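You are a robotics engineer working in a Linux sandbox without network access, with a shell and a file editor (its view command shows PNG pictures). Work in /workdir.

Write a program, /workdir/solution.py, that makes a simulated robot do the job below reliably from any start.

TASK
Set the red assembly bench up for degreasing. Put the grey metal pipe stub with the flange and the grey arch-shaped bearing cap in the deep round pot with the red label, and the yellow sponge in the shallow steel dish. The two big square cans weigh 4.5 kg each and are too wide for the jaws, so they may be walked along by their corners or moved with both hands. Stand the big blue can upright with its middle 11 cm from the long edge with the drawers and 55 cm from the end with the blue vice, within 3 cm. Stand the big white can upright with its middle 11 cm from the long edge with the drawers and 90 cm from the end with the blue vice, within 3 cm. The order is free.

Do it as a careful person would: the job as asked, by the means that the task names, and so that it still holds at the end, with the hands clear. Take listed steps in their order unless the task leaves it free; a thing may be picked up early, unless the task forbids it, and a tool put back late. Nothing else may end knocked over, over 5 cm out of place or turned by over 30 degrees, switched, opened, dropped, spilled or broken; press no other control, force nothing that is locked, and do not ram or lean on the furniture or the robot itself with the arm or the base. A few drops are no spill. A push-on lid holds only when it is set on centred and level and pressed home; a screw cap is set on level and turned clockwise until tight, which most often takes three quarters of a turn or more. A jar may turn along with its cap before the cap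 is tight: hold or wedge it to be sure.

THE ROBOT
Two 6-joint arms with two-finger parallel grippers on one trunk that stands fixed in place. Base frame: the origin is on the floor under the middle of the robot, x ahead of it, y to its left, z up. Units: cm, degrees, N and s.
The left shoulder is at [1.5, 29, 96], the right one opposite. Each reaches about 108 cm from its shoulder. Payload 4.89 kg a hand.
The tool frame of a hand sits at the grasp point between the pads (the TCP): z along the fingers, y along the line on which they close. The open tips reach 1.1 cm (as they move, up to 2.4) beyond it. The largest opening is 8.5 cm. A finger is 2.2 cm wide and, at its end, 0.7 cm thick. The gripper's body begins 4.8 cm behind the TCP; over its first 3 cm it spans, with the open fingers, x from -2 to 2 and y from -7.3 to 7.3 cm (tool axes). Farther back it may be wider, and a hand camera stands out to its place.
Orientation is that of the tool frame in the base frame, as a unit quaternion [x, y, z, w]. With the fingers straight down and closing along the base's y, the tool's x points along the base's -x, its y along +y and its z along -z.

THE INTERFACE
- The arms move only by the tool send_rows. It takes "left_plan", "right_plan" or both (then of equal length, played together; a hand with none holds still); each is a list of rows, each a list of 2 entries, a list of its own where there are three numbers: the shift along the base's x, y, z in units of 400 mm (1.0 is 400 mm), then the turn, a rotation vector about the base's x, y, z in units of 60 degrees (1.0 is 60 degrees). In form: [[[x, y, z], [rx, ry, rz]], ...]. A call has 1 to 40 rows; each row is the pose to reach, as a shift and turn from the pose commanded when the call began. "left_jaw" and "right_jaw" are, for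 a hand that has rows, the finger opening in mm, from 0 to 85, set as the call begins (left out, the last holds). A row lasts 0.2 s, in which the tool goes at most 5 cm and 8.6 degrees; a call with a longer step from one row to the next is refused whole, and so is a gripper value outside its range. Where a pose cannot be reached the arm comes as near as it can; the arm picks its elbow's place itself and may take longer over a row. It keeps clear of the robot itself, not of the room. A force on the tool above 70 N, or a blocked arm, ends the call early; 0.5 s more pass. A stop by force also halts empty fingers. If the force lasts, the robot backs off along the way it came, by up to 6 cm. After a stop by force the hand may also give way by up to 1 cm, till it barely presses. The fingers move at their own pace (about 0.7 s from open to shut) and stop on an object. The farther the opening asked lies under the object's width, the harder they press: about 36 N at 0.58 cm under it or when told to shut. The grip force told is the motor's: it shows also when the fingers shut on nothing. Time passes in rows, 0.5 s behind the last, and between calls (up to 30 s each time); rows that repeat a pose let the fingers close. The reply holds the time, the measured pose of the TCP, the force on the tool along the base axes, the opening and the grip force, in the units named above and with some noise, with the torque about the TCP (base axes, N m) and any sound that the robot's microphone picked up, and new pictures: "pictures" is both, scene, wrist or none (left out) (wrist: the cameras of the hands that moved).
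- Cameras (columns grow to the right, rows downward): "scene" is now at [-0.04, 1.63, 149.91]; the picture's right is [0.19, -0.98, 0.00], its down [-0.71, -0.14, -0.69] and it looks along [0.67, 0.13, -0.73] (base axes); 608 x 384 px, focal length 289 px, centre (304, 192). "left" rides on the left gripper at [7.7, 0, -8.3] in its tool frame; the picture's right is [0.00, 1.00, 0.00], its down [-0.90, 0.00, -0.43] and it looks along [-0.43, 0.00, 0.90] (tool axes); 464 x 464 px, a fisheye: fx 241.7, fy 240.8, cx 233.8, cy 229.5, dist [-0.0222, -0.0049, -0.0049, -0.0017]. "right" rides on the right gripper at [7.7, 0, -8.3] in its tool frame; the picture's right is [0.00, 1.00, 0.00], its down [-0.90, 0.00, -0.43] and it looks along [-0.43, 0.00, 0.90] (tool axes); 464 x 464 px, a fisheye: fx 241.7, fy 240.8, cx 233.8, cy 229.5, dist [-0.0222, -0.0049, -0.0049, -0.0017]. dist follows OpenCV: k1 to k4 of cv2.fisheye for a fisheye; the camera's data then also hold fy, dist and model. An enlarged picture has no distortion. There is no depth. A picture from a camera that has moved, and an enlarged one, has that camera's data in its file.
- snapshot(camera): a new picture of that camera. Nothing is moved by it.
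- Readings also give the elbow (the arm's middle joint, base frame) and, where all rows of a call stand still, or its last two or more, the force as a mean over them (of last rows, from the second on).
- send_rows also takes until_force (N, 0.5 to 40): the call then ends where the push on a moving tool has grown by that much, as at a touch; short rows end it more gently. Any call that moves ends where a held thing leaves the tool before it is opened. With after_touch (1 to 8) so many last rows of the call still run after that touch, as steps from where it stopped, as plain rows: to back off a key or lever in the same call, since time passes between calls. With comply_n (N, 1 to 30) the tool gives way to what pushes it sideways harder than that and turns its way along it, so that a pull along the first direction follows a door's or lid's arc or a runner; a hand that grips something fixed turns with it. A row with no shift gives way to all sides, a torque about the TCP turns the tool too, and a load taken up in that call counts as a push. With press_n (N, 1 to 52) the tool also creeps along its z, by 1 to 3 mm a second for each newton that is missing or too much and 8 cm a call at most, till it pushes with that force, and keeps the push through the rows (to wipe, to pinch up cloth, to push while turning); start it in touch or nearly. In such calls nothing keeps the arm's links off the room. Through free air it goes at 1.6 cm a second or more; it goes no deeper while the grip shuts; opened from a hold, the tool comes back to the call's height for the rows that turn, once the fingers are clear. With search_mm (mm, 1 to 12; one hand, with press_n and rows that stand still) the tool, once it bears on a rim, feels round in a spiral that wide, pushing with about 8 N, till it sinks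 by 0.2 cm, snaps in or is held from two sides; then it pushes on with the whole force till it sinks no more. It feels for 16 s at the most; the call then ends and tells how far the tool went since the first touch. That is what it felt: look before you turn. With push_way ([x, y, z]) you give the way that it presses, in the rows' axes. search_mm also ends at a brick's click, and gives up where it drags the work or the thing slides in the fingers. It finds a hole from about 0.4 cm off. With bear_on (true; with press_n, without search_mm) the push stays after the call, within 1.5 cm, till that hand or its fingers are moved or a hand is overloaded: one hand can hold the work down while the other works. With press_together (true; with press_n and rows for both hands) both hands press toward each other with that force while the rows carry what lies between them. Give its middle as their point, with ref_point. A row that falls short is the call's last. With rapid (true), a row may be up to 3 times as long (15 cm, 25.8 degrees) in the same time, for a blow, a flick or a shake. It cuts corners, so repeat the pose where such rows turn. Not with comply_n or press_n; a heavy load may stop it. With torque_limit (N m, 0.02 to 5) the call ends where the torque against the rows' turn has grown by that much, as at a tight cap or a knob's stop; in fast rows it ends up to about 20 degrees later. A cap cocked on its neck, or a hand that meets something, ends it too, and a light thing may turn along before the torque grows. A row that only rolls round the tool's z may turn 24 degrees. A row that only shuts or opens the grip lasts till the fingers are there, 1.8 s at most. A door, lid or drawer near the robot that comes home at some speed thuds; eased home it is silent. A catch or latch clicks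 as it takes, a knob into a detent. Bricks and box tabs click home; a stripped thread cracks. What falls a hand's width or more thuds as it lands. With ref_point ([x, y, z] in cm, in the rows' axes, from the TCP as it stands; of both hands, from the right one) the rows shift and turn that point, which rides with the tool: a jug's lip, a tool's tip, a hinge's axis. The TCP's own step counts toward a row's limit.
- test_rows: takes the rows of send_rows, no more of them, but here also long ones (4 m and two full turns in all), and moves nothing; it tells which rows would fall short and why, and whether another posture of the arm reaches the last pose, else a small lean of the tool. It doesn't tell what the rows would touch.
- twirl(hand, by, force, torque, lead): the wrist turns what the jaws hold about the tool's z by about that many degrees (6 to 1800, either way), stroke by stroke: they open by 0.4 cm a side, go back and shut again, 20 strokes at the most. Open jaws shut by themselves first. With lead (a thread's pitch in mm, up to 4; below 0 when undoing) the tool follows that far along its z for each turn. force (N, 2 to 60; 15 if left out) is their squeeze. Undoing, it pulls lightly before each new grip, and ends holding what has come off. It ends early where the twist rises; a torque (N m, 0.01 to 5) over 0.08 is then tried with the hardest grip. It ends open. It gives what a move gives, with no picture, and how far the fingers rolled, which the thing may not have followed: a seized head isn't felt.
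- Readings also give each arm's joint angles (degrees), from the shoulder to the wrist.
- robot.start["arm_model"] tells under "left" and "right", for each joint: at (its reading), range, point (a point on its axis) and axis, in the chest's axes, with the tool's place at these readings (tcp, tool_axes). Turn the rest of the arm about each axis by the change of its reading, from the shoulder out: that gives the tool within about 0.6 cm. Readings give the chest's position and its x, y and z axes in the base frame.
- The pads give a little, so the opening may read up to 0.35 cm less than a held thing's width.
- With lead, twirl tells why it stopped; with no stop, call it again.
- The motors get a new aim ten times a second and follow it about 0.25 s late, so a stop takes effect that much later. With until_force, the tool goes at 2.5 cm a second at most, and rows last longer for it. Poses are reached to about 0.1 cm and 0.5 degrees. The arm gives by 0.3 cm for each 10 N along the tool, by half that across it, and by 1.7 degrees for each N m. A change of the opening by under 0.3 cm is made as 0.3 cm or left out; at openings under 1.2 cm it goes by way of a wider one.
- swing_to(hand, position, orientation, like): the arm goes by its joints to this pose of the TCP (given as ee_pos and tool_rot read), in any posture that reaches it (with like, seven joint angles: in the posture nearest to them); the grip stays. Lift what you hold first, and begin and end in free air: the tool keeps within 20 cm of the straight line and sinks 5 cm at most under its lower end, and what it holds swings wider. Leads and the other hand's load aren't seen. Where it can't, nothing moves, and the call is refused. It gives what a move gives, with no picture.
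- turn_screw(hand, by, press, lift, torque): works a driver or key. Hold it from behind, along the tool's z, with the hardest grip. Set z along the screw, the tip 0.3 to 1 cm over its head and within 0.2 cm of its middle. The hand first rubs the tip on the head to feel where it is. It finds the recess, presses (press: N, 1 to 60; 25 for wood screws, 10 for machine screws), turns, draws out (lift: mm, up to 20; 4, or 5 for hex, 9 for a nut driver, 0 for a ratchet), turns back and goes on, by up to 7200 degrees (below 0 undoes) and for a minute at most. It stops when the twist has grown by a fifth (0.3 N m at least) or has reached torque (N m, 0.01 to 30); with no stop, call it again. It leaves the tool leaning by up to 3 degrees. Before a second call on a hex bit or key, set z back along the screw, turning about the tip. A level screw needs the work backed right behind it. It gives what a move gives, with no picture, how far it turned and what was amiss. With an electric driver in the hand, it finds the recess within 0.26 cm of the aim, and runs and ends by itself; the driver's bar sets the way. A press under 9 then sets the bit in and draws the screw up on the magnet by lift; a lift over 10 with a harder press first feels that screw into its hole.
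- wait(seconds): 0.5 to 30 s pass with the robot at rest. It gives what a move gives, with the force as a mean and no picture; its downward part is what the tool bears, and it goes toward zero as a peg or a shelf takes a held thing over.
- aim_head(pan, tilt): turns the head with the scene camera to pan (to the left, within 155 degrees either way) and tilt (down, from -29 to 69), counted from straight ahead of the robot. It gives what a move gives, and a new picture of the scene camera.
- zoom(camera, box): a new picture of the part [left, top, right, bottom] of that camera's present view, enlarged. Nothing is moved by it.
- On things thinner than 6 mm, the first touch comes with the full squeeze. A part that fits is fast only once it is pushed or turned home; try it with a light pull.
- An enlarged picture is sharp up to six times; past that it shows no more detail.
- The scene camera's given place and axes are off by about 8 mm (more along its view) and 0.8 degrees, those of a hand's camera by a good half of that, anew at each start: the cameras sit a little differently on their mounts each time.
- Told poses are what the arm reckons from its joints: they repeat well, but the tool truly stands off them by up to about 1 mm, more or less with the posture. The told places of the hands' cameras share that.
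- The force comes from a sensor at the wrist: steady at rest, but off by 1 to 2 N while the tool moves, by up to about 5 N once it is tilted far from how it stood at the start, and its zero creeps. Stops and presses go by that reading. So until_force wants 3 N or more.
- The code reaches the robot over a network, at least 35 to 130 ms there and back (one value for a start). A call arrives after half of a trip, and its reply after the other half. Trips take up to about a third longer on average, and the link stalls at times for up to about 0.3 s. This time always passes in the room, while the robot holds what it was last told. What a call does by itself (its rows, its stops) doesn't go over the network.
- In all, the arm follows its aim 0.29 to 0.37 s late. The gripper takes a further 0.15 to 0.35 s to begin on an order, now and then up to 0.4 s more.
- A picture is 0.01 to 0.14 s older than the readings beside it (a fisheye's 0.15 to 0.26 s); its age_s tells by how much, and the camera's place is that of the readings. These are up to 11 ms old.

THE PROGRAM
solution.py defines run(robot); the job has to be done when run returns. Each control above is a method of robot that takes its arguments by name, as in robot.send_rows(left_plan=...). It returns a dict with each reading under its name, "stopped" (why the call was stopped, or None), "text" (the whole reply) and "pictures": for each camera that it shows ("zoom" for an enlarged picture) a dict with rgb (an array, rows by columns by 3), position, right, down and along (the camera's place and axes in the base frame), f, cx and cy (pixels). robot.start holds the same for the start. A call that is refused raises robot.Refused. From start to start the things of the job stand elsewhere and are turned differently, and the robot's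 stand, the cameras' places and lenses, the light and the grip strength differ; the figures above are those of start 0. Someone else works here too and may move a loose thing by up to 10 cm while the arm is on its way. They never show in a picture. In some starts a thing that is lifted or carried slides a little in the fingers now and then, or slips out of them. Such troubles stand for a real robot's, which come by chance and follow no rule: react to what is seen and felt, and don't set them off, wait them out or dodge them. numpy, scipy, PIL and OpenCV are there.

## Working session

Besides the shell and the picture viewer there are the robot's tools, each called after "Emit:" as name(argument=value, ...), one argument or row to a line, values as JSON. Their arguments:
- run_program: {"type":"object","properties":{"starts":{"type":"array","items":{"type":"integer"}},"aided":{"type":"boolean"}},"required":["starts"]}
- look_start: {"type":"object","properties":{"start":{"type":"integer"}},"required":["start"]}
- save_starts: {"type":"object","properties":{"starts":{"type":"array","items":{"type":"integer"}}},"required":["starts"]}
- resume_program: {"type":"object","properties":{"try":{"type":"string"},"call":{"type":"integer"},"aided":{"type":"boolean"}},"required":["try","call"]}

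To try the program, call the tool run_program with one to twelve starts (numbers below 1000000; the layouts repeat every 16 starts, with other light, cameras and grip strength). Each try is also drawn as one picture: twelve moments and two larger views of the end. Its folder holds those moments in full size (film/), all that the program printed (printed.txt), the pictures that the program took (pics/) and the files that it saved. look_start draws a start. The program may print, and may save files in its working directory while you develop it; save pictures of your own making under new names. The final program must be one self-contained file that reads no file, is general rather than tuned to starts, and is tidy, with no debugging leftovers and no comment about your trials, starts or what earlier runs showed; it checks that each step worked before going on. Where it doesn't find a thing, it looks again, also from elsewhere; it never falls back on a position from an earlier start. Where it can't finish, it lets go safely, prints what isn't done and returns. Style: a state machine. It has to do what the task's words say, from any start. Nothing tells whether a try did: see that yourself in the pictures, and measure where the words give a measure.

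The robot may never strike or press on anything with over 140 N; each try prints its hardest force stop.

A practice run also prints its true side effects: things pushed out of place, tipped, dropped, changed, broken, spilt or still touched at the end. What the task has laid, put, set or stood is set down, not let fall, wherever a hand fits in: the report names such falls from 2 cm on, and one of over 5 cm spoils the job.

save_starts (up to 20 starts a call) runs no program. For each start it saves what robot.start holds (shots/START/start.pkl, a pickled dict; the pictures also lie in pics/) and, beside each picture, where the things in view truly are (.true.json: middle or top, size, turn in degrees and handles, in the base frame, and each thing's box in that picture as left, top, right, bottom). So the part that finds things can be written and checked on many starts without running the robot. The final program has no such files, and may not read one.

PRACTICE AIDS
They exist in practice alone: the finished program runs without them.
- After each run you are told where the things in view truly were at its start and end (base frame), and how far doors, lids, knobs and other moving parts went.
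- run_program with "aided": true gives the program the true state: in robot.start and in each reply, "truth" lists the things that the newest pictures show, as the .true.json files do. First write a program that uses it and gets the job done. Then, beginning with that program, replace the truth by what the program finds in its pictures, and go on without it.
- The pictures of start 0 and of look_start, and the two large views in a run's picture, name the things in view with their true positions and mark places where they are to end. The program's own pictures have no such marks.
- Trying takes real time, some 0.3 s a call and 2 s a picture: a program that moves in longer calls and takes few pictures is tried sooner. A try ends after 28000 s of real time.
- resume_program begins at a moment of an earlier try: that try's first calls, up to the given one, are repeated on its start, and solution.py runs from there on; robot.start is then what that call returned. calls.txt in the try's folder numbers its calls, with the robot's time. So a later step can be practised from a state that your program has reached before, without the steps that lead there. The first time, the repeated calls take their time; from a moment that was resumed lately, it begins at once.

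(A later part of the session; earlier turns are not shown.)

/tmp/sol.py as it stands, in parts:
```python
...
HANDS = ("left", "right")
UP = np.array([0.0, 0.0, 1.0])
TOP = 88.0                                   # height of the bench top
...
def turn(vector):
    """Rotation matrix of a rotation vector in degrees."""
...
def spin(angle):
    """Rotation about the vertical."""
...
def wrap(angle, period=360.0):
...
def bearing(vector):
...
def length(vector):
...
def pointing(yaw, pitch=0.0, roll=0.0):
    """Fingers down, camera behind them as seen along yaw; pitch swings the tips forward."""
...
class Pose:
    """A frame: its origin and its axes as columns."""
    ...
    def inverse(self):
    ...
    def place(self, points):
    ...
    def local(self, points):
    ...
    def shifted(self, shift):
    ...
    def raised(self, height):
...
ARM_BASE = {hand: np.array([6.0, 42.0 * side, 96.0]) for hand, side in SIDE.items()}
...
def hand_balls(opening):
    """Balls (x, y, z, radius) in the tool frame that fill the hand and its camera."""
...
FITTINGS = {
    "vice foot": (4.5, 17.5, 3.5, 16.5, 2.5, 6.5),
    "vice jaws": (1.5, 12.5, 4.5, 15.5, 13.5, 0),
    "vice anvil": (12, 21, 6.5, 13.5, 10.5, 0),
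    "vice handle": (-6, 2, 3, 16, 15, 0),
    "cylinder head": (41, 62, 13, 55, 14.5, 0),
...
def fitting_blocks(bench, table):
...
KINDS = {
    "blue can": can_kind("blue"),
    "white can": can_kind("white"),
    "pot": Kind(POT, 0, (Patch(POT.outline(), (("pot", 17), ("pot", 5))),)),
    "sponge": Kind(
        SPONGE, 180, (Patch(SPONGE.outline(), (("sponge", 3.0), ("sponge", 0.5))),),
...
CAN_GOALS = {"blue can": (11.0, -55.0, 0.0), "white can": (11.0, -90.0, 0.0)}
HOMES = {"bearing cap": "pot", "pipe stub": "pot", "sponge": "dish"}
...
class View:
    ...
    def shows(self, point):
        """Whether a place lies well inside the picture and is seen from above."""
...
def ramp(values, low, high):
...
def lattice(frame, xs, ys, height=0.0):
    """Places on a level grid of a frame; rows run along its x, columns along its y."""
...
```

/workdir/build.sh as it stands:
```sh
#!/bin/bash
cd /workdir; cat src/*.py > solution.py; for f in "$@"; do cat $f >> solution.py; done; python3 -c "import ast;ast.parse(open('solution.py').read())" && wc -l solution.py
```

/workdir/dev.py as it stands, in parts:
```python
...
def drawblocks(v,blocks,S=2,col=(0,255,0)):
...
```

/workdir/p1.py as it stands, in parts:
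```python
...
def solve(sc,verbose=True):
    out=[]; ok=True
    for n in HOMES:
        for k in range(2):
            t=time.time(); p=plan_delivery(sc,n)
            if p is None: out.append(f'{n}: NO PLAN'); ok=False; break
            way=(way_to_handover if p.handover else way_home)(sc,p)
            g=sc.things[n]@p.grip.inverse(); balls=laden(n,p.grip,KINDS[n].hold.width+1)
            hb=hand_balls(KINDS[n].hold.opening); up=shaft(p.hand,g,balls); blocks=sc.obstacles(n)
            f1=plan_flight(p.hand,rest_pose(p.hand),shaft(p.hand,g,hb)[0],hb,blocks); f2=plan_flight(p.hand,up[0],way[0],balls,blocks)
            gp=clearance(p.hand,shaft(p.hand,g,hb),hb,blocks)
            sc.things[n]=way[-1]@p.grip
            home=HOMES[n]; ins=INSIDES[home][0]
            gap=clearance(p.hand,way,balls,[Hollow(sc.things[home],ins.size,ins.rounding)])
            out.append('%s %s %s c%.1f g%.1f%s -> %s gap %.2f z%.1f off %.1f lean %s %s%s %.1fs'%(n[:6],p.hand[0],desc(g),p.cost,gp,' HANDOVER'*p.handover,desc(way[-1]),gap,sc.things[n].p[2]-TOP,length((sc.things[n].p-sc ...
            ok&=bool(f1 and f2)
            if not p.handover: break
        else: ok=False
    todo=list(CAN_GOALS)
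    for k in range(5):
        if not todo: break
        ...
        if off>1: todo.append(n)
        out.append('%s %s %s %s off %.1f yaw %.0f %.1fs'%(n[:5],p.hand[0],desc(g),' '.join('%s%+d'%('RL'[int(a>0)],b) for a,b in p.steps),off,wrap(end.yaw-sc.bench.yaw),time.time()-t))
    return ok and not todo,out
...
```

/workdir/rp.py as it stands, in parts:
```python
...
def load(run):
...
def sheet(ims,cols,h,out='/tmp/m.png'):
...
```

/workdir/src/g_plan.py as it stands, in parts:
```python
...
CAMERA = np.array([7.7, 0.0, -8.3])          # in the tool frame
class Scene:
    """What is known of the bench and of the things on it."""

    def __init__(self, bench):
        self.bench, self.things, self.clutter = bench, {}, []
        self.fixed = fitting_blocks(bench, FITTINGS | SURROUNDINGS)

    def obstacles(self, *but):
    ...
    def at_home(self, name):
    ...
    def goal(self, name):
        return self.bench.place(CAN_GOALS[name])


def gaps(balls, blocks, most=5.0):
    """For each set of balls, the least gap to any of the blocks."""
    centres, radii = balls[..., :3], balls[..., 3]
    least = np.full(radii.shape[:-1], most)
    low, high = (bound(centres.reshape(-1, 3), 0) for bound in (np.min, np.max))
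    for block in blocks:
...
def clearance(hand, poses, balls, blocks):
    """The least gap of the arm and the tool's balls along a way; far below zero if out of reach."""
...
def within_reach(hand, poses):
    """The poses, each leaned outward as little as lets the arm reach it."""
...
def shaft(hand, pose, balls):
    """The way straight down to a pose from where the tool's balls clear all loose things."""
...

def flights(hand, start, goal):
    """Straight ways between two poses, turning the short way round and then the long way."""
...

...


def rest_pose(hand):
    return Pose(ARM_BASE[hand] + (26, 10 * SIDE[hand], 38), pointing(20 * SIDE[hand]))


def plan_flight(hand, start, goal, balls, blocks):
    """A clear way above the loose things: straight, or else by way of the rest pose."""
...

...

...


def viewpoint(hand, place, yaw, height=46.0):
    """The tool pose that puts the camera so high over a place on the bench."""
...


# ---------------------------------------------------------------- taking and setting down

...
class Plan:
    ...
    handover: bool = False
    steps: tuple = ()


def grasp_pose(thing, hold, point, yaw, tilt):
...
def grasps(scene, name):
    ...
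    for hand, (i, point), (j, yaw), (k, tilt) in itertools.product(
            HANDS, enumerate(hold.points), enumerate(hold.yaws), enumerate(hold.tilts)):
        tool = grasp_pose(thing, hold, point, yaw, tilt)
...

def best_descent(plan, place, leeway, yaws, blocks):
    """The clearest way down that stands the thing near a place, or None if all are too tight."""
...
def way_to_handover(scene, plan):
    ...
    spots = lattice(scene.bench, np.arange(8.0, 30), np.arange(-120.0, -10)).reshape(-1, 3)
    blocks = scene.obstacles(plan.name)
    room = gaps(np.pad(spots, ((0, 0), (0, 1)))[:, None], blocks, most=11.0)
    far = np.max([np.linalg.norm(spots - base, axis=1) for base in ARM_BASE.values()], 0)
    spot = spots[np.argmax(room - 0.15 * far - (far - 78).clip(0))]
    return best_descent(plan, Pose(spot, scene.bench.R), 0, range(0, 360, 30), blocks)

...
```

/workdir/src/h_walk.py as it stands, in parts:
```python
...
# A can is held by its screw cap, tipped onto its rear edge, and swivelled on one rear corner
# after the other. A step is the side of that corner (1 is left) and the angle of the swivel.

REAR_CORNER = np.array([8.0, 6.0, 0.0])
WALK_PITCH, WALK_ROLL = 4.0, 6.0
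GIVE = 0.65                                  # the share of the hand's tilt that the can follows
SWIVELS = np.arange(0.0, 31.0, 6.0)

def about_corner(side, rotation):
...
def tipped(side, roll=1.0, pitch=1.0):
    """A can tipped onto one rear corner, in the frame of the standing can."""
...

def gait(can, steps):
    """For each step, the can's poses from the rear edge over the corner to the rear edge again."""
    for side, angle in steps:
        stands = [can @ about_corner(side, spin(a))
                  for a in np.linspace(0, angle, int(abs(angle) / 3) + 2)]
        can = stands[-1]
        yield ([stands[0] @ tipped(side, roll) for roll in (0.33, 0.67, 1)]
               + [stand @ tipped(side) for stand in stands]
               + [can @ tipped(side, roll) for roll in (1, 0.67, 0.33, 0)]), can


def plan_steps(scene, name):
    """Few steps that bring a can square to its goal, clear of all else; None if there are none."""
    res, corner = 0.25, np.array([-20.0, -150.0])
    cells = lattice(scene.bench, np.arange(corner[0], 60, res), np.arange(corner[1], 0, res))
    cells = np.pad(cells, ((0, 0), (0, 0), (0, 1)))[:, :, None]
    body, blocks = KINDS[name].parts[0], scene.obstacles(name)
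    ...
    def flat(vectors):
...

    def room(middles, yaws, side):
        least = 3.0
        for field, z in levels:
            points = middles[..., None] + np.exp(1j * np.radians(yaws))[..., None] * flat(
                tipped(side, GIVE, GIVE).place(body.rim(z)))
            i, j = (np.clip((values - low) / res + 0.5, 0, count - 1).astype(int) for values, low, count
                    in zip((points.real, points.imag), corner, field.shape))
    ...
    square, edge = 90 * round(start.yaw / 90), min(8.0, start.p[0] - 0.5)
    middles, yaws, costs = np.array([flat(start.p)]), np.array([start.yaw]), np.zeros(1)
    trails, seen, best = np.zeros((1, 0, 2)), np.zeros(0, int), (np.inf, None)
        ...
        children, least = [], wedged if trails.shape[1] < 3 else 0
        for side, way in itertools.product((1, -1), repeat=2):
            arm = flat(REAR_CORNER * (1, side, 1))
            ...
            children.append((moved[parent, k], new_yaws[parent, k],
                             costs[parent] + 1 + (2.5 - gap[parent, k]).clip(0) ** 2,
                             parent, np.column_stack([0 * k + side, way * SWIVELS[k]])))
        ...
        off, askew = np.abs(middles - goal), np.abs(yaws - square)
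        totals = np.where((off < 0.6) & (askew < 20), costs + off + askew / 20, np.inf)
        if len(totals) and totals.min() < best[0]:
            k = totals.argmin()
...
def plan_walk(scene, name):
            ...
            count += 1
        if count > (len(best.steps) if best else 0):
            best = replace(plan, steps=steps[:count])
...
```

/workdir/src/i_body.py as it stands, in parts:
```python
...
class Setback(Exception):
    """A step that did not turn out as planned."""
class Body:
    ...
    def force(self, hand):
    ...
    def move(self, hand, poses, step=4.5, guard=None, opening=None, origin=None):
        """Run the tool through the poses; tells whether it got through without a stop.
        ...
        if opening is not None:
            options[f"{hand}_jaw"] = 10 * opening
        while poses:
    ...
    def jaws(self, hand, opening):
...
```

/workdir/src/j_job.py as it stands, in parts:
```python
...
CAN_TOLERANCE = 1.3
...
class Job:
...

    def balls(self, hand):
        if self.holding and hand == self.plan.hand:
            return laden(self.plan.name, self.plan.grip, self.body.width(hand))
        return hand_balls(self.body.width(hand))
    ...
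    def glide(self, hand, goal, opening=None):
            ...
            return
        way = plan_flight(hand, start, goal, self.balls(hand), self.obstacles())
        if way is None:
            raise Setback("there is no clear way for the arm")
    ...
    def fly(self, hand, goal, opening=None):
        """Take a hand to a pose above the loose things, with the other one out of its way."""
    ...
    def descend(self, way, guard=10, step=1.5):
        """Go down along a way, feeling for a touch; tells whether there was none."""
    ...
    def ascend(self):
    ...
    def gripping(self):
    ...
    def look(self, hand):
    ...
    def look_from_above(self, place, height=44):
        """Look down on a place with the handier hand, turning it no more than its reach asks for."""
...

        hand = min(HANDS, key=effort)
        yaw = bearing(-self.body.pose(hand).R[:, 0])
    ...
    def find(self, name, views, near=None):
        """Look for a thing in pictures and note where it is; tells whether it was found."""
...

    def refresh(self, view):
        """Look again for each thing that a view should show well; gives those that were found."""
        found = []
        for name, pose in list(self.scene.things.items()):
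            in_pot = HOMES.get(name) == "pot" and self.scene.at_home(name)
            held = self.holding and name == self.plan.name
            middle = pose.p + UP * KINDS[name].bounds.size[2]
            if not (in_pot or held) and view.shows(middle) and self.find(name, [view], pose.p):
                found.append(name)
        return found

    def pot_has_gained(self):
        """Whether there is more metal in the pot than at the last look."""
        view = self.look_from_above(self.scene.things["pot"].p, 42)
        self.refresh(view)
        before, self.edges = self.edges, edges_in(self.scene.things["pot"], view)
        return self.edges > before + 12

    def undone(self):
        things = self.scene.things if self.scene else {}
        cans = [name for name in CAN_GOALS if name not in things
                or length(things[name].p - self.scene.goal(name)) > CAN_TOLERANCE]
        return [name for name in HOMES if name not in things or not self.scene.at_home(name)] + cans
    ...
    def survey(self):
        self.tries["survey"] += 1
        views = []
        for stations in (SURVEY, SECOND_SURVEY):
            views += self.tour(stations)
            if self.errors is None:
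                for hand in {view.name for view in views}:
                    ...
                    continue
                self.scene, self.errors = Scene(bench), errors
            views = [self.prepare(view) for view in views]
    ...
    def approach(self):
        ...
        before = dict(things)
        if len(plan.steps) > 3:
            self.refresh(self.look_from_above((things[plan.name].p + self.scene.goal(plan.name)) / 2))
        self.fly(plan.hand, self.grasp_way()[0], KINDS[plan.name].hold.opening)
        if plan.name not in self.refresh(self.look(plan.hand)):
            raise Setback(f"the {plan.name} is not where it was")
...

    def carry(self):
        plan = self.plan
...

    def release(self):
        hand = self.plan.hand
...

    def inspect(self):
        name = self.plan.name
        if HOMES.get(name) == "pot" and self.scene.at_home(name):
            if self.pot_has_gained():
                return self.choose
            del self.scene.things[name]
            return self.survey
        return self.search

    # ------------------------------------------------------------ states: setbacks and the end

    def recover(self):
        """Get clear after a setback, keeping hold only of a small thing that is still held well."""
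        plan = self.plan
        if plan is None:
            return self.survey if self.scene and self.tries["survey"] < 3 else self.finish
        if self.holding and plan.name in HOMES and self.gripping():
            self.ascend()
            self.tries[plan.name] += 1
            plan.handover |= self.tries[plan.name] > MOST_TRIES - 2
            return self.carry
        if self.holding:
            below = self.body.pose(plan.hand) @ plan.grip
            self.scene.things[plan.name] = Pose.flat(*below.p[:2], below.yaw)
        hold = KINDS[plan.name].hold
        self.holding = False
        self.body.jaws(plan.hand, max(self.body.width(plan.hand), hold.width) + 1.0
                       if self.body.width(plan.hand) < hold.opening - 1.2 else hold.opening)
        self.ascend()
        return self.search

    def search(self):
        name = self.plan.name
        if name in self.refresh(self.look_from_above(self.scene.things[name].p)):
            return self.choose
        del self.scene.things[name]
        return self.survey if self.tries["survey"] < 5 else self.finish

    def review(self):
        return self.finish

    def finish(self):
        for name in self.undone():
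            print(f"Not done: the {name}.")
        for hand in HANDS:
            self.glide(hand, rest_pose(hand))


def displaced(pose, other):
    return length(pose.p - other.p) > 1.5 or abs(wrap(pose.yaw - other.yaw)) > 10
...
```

```bash
cd /workdir; cat > t5.py <<'E'
from rp import *
B,V,T,out=load('017_start6')
bl=fitting_blocks(B,FITTINGS)
ks=[k for k in V if 104<k<121]; print(ks)
ims=[drawblocks(V[k],bl) for k in (ks[0],111,120)]
sheet(ims,3,560)
for i in (112,113,114,115,116): print({k:v for k,v in out[i][2].items() if k.startswith('right_j') or k in('right_elbow','right_tool_rot')})
print(out[113][1])
E
python3 t5.py
```

```text
Traceback (most recent call last):
  File "/workdir/t5.py", line 2, in <module>
    B,V,T,out=load('017_start6')
              ~~~~^^^^^^^^^^^^^^
  File "/workdir/rp.py", line 21, in load
    W={h:wood_colour([v for i,v in V.items() if v.name==h and i<=n0]) for h in HANDS}
         ~~~~~~~~~~~^^^^^^^^^^^^^^^^^^^^^^^^^^^^^^^^^^^^^^^^^^^^^^^^^
  File "/tmp/sol.py", line 430, in wood_colour
    pixels = np.vstack([log_colours(view.rgb)[view.unhidden > 0][::3] for view in views])
ValueError: need at least one array to concatenate
```

View /tmp/m.png

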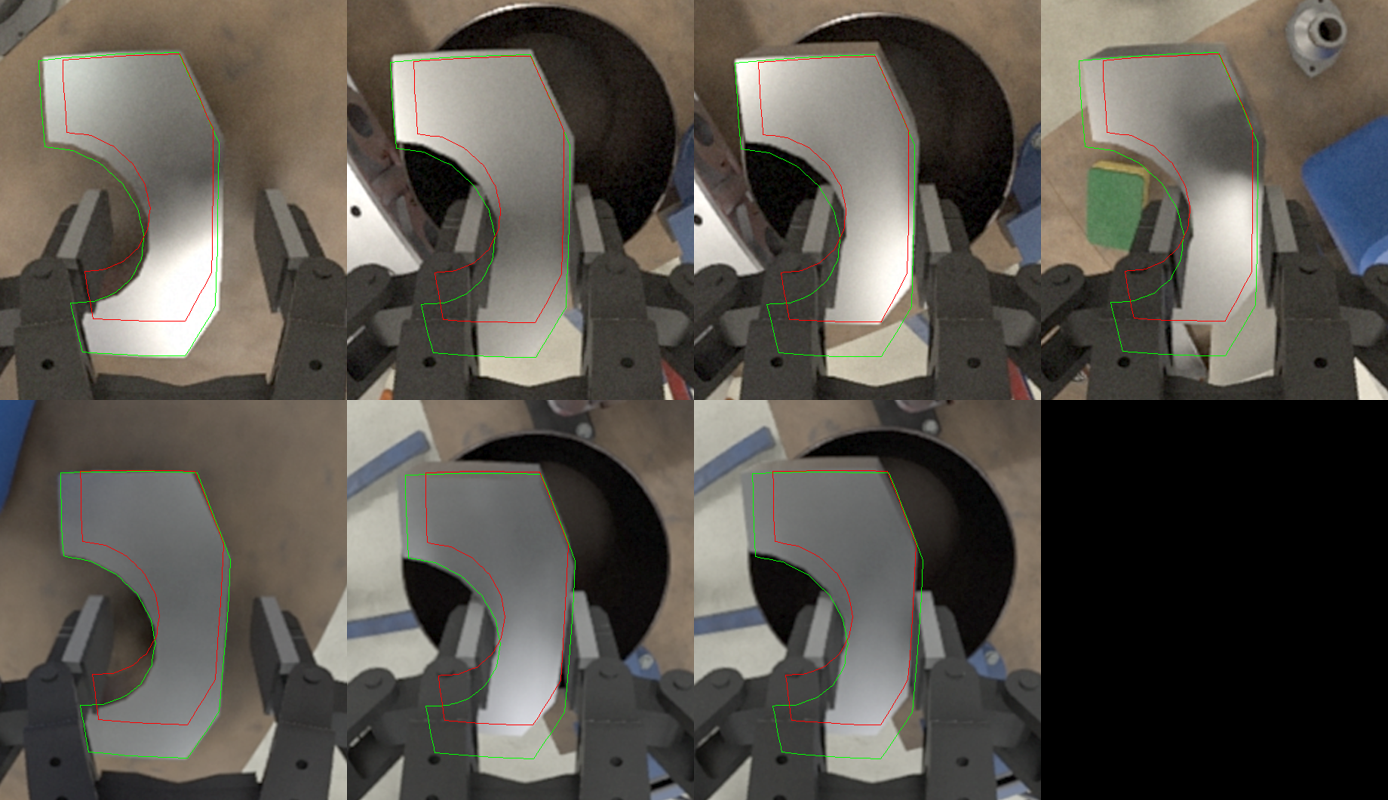

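```bash
cd /workdir; sed -i 's/for h in HANDS}$/for h in {v.name for i,v in V.items() if i<=n0}}/' rp.py; python3 t5.py
```

```text
[105, 107, 109, 111, 120]
{'right_tool_rot': [0.384, 0.919, -0.033, 0.083], 'right_joint angles': [-46.1, -5.0, 0.0, 102.0, 107.2, 89.7, -0.7], 'right_elbow': [3.9, -38.79, 138.27]}
{'right_tool_rot': [0.387, 0.921, -0.015, 0.035], 'right_joint angles': [-45.6, -0.5, 0.0, 95.4, 99.2, 90.0, 0.0], 'right_elbow': [6.2, -41.21, 138.5]}
{'right_tool_rot': [0.127, 0.99, 0.0, 0.052], 'right_joint angles': [-55.8, -4.0, 0.0, 97.6, 97.5, 85.6, -40.9], 'right_elbow': [4.9, -39.2, 138.39]}
{'right_tool_rot': [0.285, 0.957, -0.016, 0.051], 'right_joint angles': [-51.1, -8.2, 0.0, 101.8, 99.5, 88.2, -17.9], 'right_elbow': [2.71, -36.9, 138.1]}
{'right_tool_rot': [0.286, 0.955, 0.035, 0.067], 'right_joint angles': [-57.9, -7.9, 0.0, 100.5, 95.7, 81.9, -24.3], 'right_elbow': [3.52, -36.71, 138.09]}
{'right_plan': [[[0.0002979112782970361, 0.0005085410528362644, 6.341331550459017e-05], [0.0008492809200195114, 0.004999430356327031, 0.003834453032085075]], [[0.007584089423528973, -0.006805469083732518, 0.005439600608429629], [0.012680468759849154, 0.01673828504896362, 0.0038600579338050585]], [[0.014935377249275739, -0.014184837608990364, 0.01063479199296502], [0.024511762332104742, 0.028477033601461088, 0.0038854684752769398]], [[0.022349535482052117, -0.021627316695799335, 0.015647404963488397], [0.036343161646506666, 0.04021567600098925, 0.00391068463579987]], [[0.029824305697438012, -0.029130639292932158, 0.020475912629531124], [0.04817466671921975, 0.051954212228247525, 0.003935706382825358]]]}
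```

View /tmp/m.png

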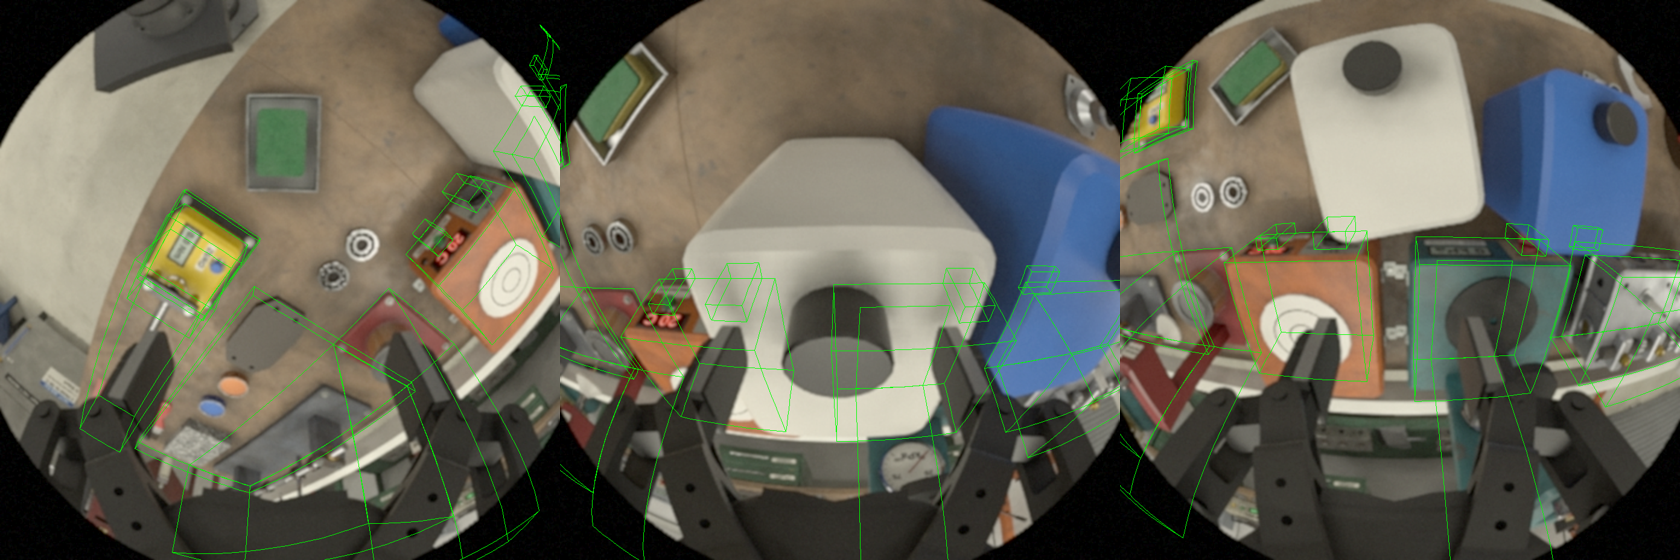

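```bash
cd /workdir; python3 - <<'E'
def sub(f,a,b):
    s=open(f).read(); assert s.count(a)==1,(f,a,s.count(a)); open(f,'w').write(s.replace(a,b))
def between(f,a,b,new):
    s=open(f).read(); i=s.index(a); j=s.index(b,i); open(f,'w').write(s[:i]+new+s[j:])
f='src/g_plan.py'
sub(f,'''    def __init__(self, bench):
        self.bench, self.things, self.clutter = bench, {}, []
''','''    def __init__(self, bench, hands=HANDS):
        self.bench, self.things, self.clutter = bench, {}, []
        self.hands = hands                   # those that get near enough to work here
''')
sub(f,'''        return self.bench.place(CAN_GOALS[name])
''','''        return self.bench.place(CAN_GOALS[name])

    def room(self, points, *but):
        """How far places on the top are from its front edge and from anything on it."""
        points = np.asarray(points) * (1, 1, 0) + TOP * UP
        spots = np.pad(points, [(0, 0)] * (points.ndim - 1) + [(0, 1)])[..., None, :]
        return np.minimum(gaps(spots, self.obstacles(*but), 11.0), self.bench.local(points)[..., 0])
''')
between(f,"def flights(","def rest_pose",'''def flights(hand, start, goal, bend=None):
    """Ways between two poses, straight or with a bend, turning the short way and then the long."""
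    def numbers(pose):
        axis = np.cross(-UP, pose.R[:, 2])
        tilt = axis / (length(axis) + 1e-9) * np.degrees(np.arctan2(length(axis), -pose.R[2, 2]))
        return np.r_[pose.p, tilt, bearing(-turn(-tilt) @ pose.R[:, 0])]

    corners = np.array([start.p, start.p if bend is None else bend, goal.p])[:, :2]
    run = np.r_[0, np.cumsum(np.linalg.norm(np.diff(corners, axis=0), axis=1) + 1e-6)]
    first, change = numbers(start), numbers(goal) - numbers(start)
    short = wrap(change[6])
    for change[6] in (short, short - np.copysign(360, short)):
        count = int(max(np.hypot(run[-1], change[2]) / 3.5, length(change[3:]) / 7)) + 2
        rows = np.linspace(first, first + change, count)
        rows[:, :2] = np.transpose([np.interp(np.linspace(0, run[-1], count), run, axis)
                                    for axis in corners.T])
        way = [Pose(row[:3], turn(row[3:6]) @ pointing(row[6])) for row in rows]
        yield [start] + within_reach(hand, way[1:-1] or [goal]) + [goal]


def bend_round(scene, name, start, goal):
    """Where to bend a load's way so that it passes over bare bench and not over other things."""
    bends = lattice(scene.bench, np.arange(6.0, 36, 3), np.arange(-120.0, -5, 3)).reshape(-1, 3)
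    bends, costs = np.vstack([start, bends]), 0
    for end in (start, goal):
        risk = ramp(scene.room(np.linspace(end, bends, 20), name), 8, 1).mean(0)
        costs = costs + np.linalg.norm((bends - end)[:, :2], axis=1) * (0.2 + risk)
    return bends[costs.argmin()]


''')
between(f,"def plan_flight(","def viewpoint",'''def plan_flight(hand, start, goal, balls, blocks, bend=None):
    """A clear way above the loose things: with the bend, straight, or by way of the rest pose."""
    wanted = min(2.0, *(clearance(hand, [pose], balls, blocks) - 0.3 for pose in (start, goal)))

    def clear(*ends):
        return next((way for way in flights(hand, *ends)
                     if clearance(hand, way, balls, blocks) > max(wanted, -1.0)), None)

    way = clear(start, goal, bend) or clear(start, goal)
    if way is None:
        halves = clear(start, rest_pose(hand)), clear(rest_pose(hand), goal)
        way = halves[0] + halves[1] if all(halves) else None
    return way


''')
sub(f,'''# ---------------------------------------------------------------- taking and''','''def lookout(scene, hand, pose, place):
    """A tool pose shifted level, over the bench, so that the camera sees a place past the load."""
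    eye, sight = pose.place(CAMERA), pose.R[:, 2]
    pose = pose.shifted(place - eye - sight * (place[2] - eye[2]) / sight[2])
    inward = max(0.0, 5.0 - scene.bench.local(pose.p)[0])
    return within_reach(hand, [pose.shifted(inward * scene.bench.R[:, 0])])[0]


# ---------------------------------------------------------------- taking and''')
sub(f,"            HANDS, enumerate(hold.points)","            scene.hands, enumerate(hold.points)")
sub(f,'''    blocks = scene.obstacles(plan.name)
    room = gaps(np.pad(spots, ((0, 0), (0, 1)))[:, None], blocks, most=11.0)
    far = np.max([np.linalg.norm(spots - base, axis=1) for base in ARM_BASE.values()], 0)
    spot = spots[np.argmax(room - 0.15 * far - (far - 78).clip(0))]
    return best_descent(plan, Pose(spot, scene.bench.R), 0, range(0, 360, 30), blocks)''','''    far = np.max([np.linalg.norm(spots - ARM_BASE[hand], axis=1) for hand in scene.hands], 0)
    spot = spots[np.argmax(scene.room(spots, plan.name) - 0.15 * far - (far - 78).clip(0))]
    return best_descent(plan, Pose(spot, scene.bench.R), 0, range(0, 360, 30),
                        scene.obstacles(plan.name))''')

f='src/h_walk.py'
sub(f,'''of the swivel.
''','''of the swivel.
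# The first step, with side 0, draws it some cm forward if it needs room behind, and tips it.
''')
between(f,"def gait(","def plan_steps",'''def gait(can, steps):
    """For each step, the poses that the can goes through, and where it would stand after it."""
    for side, amount in steps:
        if side == 0:
            can = can @ Pose.flat(-amount, 0, 0, 0)
            yield [can @ tipped(0, 0, pitch) for pitch in (0, 0, 0.25, 0.5, 0.75, 1)], can
            continue
        stands = [can @ about_corner(side, spin(angle))
                  for angle in np.linspace(0, amount, int(abs(amount) / 3) + 2)]
        can = stands[-1]
        yield ([stands[0] @ tipped(side, roll) for roll in (0.33, 0.67, 1)]
               + [stand @ tipped(side) for stand in stands]
               + [can @ tipped(side, roll) for roll in (1, 0.67, 0.33, 0)]), can


''')
sub(f,"GIVE = 0.65                                  # the share of the hand's tilt that the can follows\n","SKID = 1.0                                   # how far its foot may slide back and outward\n")
sub(f,'''    def room(middles, yaws, side):
        least = 3.0
        for field, z in levels:
            points = middles[..., None] + np.exp(1j * np.radians(yaws))[..., None] * flat(
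                tipped(side, GIVE, GIVE).place(body.rim(z)))
''','''    def room(middles, yaws, side):
        least = 3.0
        for field, z in levels:
            rim = flat(tipped(side).place(body.rim(z))) + SKID * (1 + side * 1j) * (1 - z / 22)
            points = middles[..., None] + np.exp(1j * np.radians(yaws))[..., None] * rim
''')
between(f,"    middles, yaws, costs = np.array([flat(start.p)])","        for side, way in",'''    draws = np.arange(0.0, 3.1)
    middles, yaws = flat(start.p) - draws * flat(start.R[:, 0]), np.full(len(draws), start.yaw)
    gap = np.maximum(room(middles, yaws, 1), room(middles, yaws, -1))
    costs = draws + 5 * (1.0 - gap).clip(0)
    trails, seen = np.column_stack([0 * draws, draws])[:, None], np.zeros(0, int)
    wedged, best = min(0, gap.max() - 0.5), (np.inf, None)
    while len(costs) and trails.shape[1] < 24:
        children, least = [], wedged if trails.shape[1] < 4 else 0
''')
sub(f,"(2.5 - gap[parent, k]).clip(0) ** 2","(2.0 - gap[parent, k]).clip(0) ** 2")
sub(f,'''        totals = np.where((off < 0.6) & (askew < 20), costs + off + askew / 20, np.inf)
''','''        totals = costs + off + 8 * (off - 0.6).clip(0) + askew / 20 + 1e9 * ((off > 2) | (askew > 20))
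''')
sub(f,"wedged, best = min(0, gap.max() - 0.5), (np.inf, None)","wedged, best = min(0, gap.max() - 0.5), (1e9, None)")
sub(f,"        if count > (len(best.steps) if best else 0):","        if count > (len(best.steps) if best else 1):")

f='src/j_job.py'
sub(f,'''        way = plan_flight(hand, start, goal, self.balls(hand), self.obstacles())
''','''        bend = bend_round(self.scene, self.plan.name, start.p, goal.p) if self.carries(hand) else None
        way = plan_flight(hand, start, goal, self.balls(hand), self.obstacles(), bend)
''')
sub(f,'''    def balls(self, hand):
        if self.holding and hand == self.plan.hand:
''','''    def carries(self, hand):
        return self.holding and hand == self.plan.hand

    def balls(self, hand):
        if self.carries(hand):
''')
sub(f,"hand = min(HANDS, key=effort)","hand = min(self.scene.hands, key=effort)")
sub(f,'''    def refresh(self, view):
        """Look again for each thing that a view should show well; gives those that were found."""
        found = []
        for name, pose in list(self.scene.things.items()):
            in_pot = HOMES.get(name) == "pot" and self.scene.at_home(name)
            held = self.holding and name == self.plan.name
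            middle = pose.p + UP * KINDS[name].bounds.size[2]
            if not (in_pot or held) and view.shows(middle) and self.find(name, [view], pose.p):
                found.append(name)
        return found
''','''    def refresh(self, view, wanted):
        """Look again for a thing, and for all that a view shows well; tells whether it was found."""
        found = []
        for name, pose in list(self.scene.things.items()):
            in_pot = HOMES.get(name) == "pot" and self.scene.at_home(name)
            held = self.holding and name == self.plan.name
            shown = name == wanted or view.shows(pose.p + UP * KINDS[name].bounds.size[2])
            if shown and not (in_pot or held) and self.find(name, [view], pose.p):
                found.append(name)
        return wanted in found
''')
sub(f,'''        self.refresh(view)
''','''        self.refresh(view, "pot")
''')
sub(f,"self.scene, self.errors = Scene(bench), errors","hands = [hand for hand in HANDS if any(view.name == hand for view in views)]\n                self.scene, self.errors = Scene(bench, hands), errors")
sub(f,'''        if len(plan.steps) > 3:
            self.refresh(self.look_from_above((things[plan.name].p + self.scene.goal(plan.name)) / 2))
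''','''        if len(plan.steps) > 4:
            midway = (things[plan.name].p + self.scene.goal(plan.name)) / 2
            self.refresh(self.look_from_above(midway), None)
''')
sub(f,"if plan.name not in self.refresh(self.look(plan.hand)):","if not self.refresh(self.look(plan.hand), plan.name):")
between(f,"    def carry(self):","    def release(self):",'''    def way_down(self):
        way = (way_to_handover if self.plan.handover else way_home)(self.scene, self.plan)
        if way is None:
            raise Setback(f"there is no way to set the {self.plan.name} down")
        return way

    def carry(self):
        plan, way, home = self.plan, self.way_down(), HOMES[self.plan.name]
        brim = self.scene.things[home].p + UP * KINDS[home].bounds.size[2]
        higher = way[0].raised(2 + 6 * min(plan.mishaps, 2))
        self.fly(plan.hand, lookout(self.scene, plan.hand, higher, way[-1].p if plan.handover else brim))
        if not self.refresh(self.look(plan.hand), None if plan.handover else home) and not plan.handover:
            raise Setback(f"the {home} is not where it was")
        way = self.way_down()
        self.fly(plan.hand, way[0])
        self.way_out = way[::-1]
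        return self.set_down

    def set_down(self):
        plan, way = self.plan, self.way_out[::-1]
        stacked = plan.name == "pipe stub" and not plan.handover and self.scene.at_home("bearing cap")
        seat = way[-1].raised(2.2 * stacked)
        if self.descend([pose for pose in way if pose.p[2] > seat.p[2] + 1] + [seat.raised(0.8)], 6):
            self.descend([way[-1].raised(-0.1 if plan.name == "sponge" else -1.0)], 4, 0.2)
        if self.body.pose(plan.hand).p[2] > seat.p[2] + 3 + plan.mishaps:
            raise Setback(f"the {plan.name} met something on its way down")
        if self.body.pose(plan.hand).p[2] > seat.p[2] + 0.8:      # it has turned in the fingers
            self.descend([seat.raised(0.5)], 14, 0.2)
        if not self.gripping():
            raise Setback(f"the {plan.name} slipped out")
        self.scene.things[plan.name] = way[-1] @ plan.grip
        return self.release

    def walk(self):
        plan, body = self.plan, self.body
        can, held = self.scene.things[plan.name], plan.grip.inverse()
        aim, width = body.pose(plan.hand), body.width(plan.hand)
        for count, (poses, can) in enumerate(gait(can, plan.steps)):
            if not body.move(plan.hand, [pose @ held for pose in poses], 1.5, origin=aim):
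                raise Setback(body.reading["stopped"])
            aim, self.scene.things[plan.name], force = poses[-1] @ held, can, body.force(plan.hand)
            crept = count > 3 and force[2] > -10 or body.width(plan.hand) < width - 0.2
            if crept or count > 0 and length(force[:2]) > 20:
                break
        poses = [can @ tipped(0, 0, pitch) @ held for pitch in (0.75, 0.5, 0.25, 0, 0)]
        body.move(plan.hand, poses, origin=aim)
        self.way_out = shaft(plan.hand, body.pose(plan.hand), hand_balls(7.5))[::-1]
        return self.release

''')
between(f,"    def inspect(self):","    # ------------------------------------------------------------ states: setbacks",'''    def inspect(self):
        """See where the thing that was last handled is now."""
        name, things = self.plan.name, self.scene.things
        in_pot = HOMES.get(name) == "pot" and self.scene.at_home(name)
        if not in_pot and self.refresh(self.look_from_above(things[name].p), name):
            return self.survey if self.plan.mishaps > 2 else self.choose
        if HOMES.get(name) == "pot" and self.pot_has_gained():
            things[name] = things[name] if in_pot else things["pot"]
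            return self.choose
        del things[name]
        return self.survey

''')
between(f,"    def recover(self):","def displaced",'''    def recover(self):
        """Get clear after a setback, keeping hold only of a small thing that is still held well."""
        plan = self.plan
        if plan is None or plan.name not in self.scene.things:
            return self.survey if self.scene else self.finish
        hand, hold = plan.hand, KINDS[plan.name].hold
        if self.holding and plan.name in HOMES and self.gripping():
            plan.mishaps += 1
            plan.handover |= plan.mishaps > 2
            self.ascend()
            return self.carry if plan.mishaps < 6 else self.finish
        if self.holding:
            below = self.body.pose(hand) @ plan.grip
            self.scene.things[plan.name] = Pose.flat(*below.p[:2], below.yaw)
            self.way_out = shaft(hand, self.body.pose(hand), hand_balls(hold.opening))[::-1]
            self.holding = False
        self.body.jaws(hand, max(self.body.width(hand) + 0.6, hold.loosened[0]))
        self.ascend()
        return self.inspect

    def review(self):
        """Look over all that has been placed, in case it was moved since."""
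        self.tries["review"] += 1
        before = self.undone()
        for name in ("pot", *CAN_GOALS, "dish"):
            if name in self.scene.things:
                self.refresh(self.look_from_above(self.scene.things[name].p), name)
        return self.choose if self.undone() != before and self.tries["review"] < 3 else self.finish

    def finish(self):
        for name in self.undone(3.0):
            print(f"Not done: the {name}.")
        for hand in HANDS:
            self.glide(hand, rest_pose(hand))


''')
sub(f,"def undone(self):","def undone(self, tolerance=CAN_TOLERANCE):")
sub(f,"self.scene.goal(name)) > CAN_TOLERANCE]","self.scene.goal(name)) > tolerance]")
sub(f,'''        self.tries["survey"] += 1
        views = []
''','''        self.tries["survey"] += 1
        if self.tries["survey"] > 6:
            return self.choose if self.errors else self.finish
        views = []
''')
sub('src/g_plan.py',"    steps: tuple = ()\n","    steps: tuple = ()\n    mishaps: int = 0\n")
sub('src/i_body.py','''= 10 * opening''','''= 10 * min(opening, 8.5)''')
s=open('p1.py').read().replace("'RL'[int(a>0)]","'RDL'[int(a)+1]").replace("f2=plan_flight(p.hand,up[0],way[0],balls,blocks)","f2=plan_flight(p.hand,up[0],way[0],balls,blocks,bend_round(sc,n,up[0].p,way[0].p))")
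open('p1.py','w').write(s)
E
for a in "0 1 2 3" "4 5 6 7" "8 9 10 11" "12 13 14 15"; do python3 p1.py $a > "/tmp/p1_${a%% *}.txt" 2>&1 & done; wait; cat /tmp/p1_0.txt /tmp/p1_4.txt /tmp/p1_8.txt /tmp/p1_12.txt | grep -E "^--|blue|white|NO|Error|HAND" | cut -c1-170; nproc
```

```text
-- 0 True
   blue  l yaw  -0 tilt 10 D+1 R+30 R+12 R+30 L-30 L-24 off 0.2 yaw 18 3.4s
   white r yaw  -0 tilt 10 D+0 R+30 R+30 R+30 L-30 L-30 L-12 R+18 L-18 off 0.6 yaw 18 3.9s
-- 1 True
   blue  l yaw  -0 tilt 10 D+0 L-30 R+18 R+30 R+30 L-18 L-30 off 0.3 yaw 0 3.4s
   white r yaw  -0 tilt 10 D+0 R+30 L-30 R+30 L-30 R+6 off 0.4 yaw 6 3.2s
-- 2 True
   blue  l yaw  -0 tilt 10 D+0 L-30 L-30 R+30 L-30 R+30 L-6 R+30 off 0.1 yaw -6 3.6s
   white r yaw  -0 tilt 10 D+3 R+18 L-30 R+30 L-24 R+30 R+30 L-24 L-12 off 0.1 yaw 18 3.7s
-- 3 True
   blue  l yaw  -0 tilt 10 D+0 L-30 R+24 L-24 R+30 off 0.3 yaw 0 2.9s
   white r yaw -30 tilt 20 D+2 R+30 R+30 L-12 R+30 L-30 L-30 R+30 L-30 off 0.3 yaw 18 2.4s
-- 4 True
   blue  r yaw -45 tilt 10 D+0 L-30 L-30 R+30 R+30 off 0.5 yaw 0 3.2s
   white r yaw -45 tilt 10 D+2 L-24 R+30 R+30 L-30 R+30 L-30 off 0.5 yaw 6 3.5s
-- 5 True
   blue  l yaw  30 tilt 10 D+0 L-30 L-30 L-30 R+30 R+30 L-18 R+30 off 0.2 yaw -18 3.7s
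   white r yaw  -0 tilt 10 D+0 R+30 L-30 L-24 R+30 L-18 off 0.4 yaw -12 3.2s
-- 6 True
   blue  r yaw -45 tilt 10 D+0 L-30 L-30 R+30 L-24 R+30 L-18 R+30 off 0.3 yaw -12 3.6s
   white r yaw -45 tilt 10 D+2 R+30 L-30 R+18 R+24 L-30 L-24 R+30 off 0.1 yaw 18 3.7s
-- 7 True
   blue  l yaw  -0 tilt 10 D+0 R-18 L-30 L-30 R+30 R+30 off 0.4 yaw -18 3.3s
   white r yaw  -0 tilt 10 D+0 R+30 L-30 R+30 L-30 R+18 off 0.6 yaw 18 2.6s
-- 8 True
   blue  l yaw  -0 tilt 10 D+0 L-24 L-24 R+30 L-18 R+24 off 0.3 yaw -12 3.3s
   white r yaw  -0 tilt 10 D+2 R+24 L-30 R+24 L-30 R+24 L-12 off 0.1 yaw 0 3.3s
-- 9 True
   blue  l yaw  -0 tilt 10 D+0 L-24 L-24 R+24 L-30 R+30 R+18 off 0.4 yaw -6 3.4s
   white r yaw  -0 tilt 10 D+0 L-30 L-30 R+30 R+30 off 0.6 yaw 0 3.1s
-- 10 True
   blue  l yaw  -0 tilt 10 D+1 L-30 L-24 R+30 L-30 R+30 R+30 L-12 off 0.3 yaw -6 3.5s
   white r yaw  -0 tilt 10 D+1 R+24 R+18 L-30 R+30 L-30 R+30 L-30 off 0.3 yaw 12 3.7s
-- 11 True
   blue  l yaw  -0 tilt 10 D+2 L-30 R+24 L-30 L-18 R+30 L-24 R+30 off 0.1 yaw -18 3.5s
   white r yaw  -0 tilt 10 D+0 L-18 L-30 R+24 L-24 R+30 R+18 off 0.3 yaw 0 3.2s
-- 12 True
   blue  l yaw  -0 tilt 10 D+2 R+24 L-30 R+30 L-30 R+24 L-18 off 0.4 yaw 0 3.6s
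   white r yaw  -0 tilt 10 D+0 R+30 R+18 L-30 L-18 off 0.3 yaw 0 3.2s
-- 13 True
   blue  l yaw  -0 tilt 10 D+0 R+30 R+30 L-24 R+24 L-30 L-18 off 0.2 yaw 12 3.5s
   white r yaw  -0 tilt 10 D+0 R+30 R+30 L-24 R+6 L-24 off 0.3 yaw 18 3.3s
-- 14 True
   blue  r yaw  -0 tilt 10 D+0 L+24 R-30 L-30 R+18 L-30 R+30 off 0.5 yaw -18 3.6s
   white r yaw  -0 tilt 10 D+2 L-30 R+30 R+30 L-24 R+30 L-30 off 0.4 yaw 6 3.5s
-- 15 True
   blue can: NO PLAN
   white r yaw  -0 tilt 28 D+0 R+30 R+30 L-30 L-30 R+12 off 0.2 yaw 12 2.8s
   blue  l yaw  -0 tilt 10 D+0 L+30 L+30 R-24 R-30 L-30 L-24 R+30 off 0.4 yaw -18 1.7s
2
```

```bash
cd /workdir; grep -h "metal" runs/017*/trace.txt | tr '\n' ' '; sed -i 's/before + 12/before + 18/' src/j_job.py; ./build.sh tail.py
```

```text
    metal 43.2     metal 88.60000000000001     metal 29.400000000000002     metal 38.800000000000004     metal 38.0     metal 83.0 1547 solution.py
```

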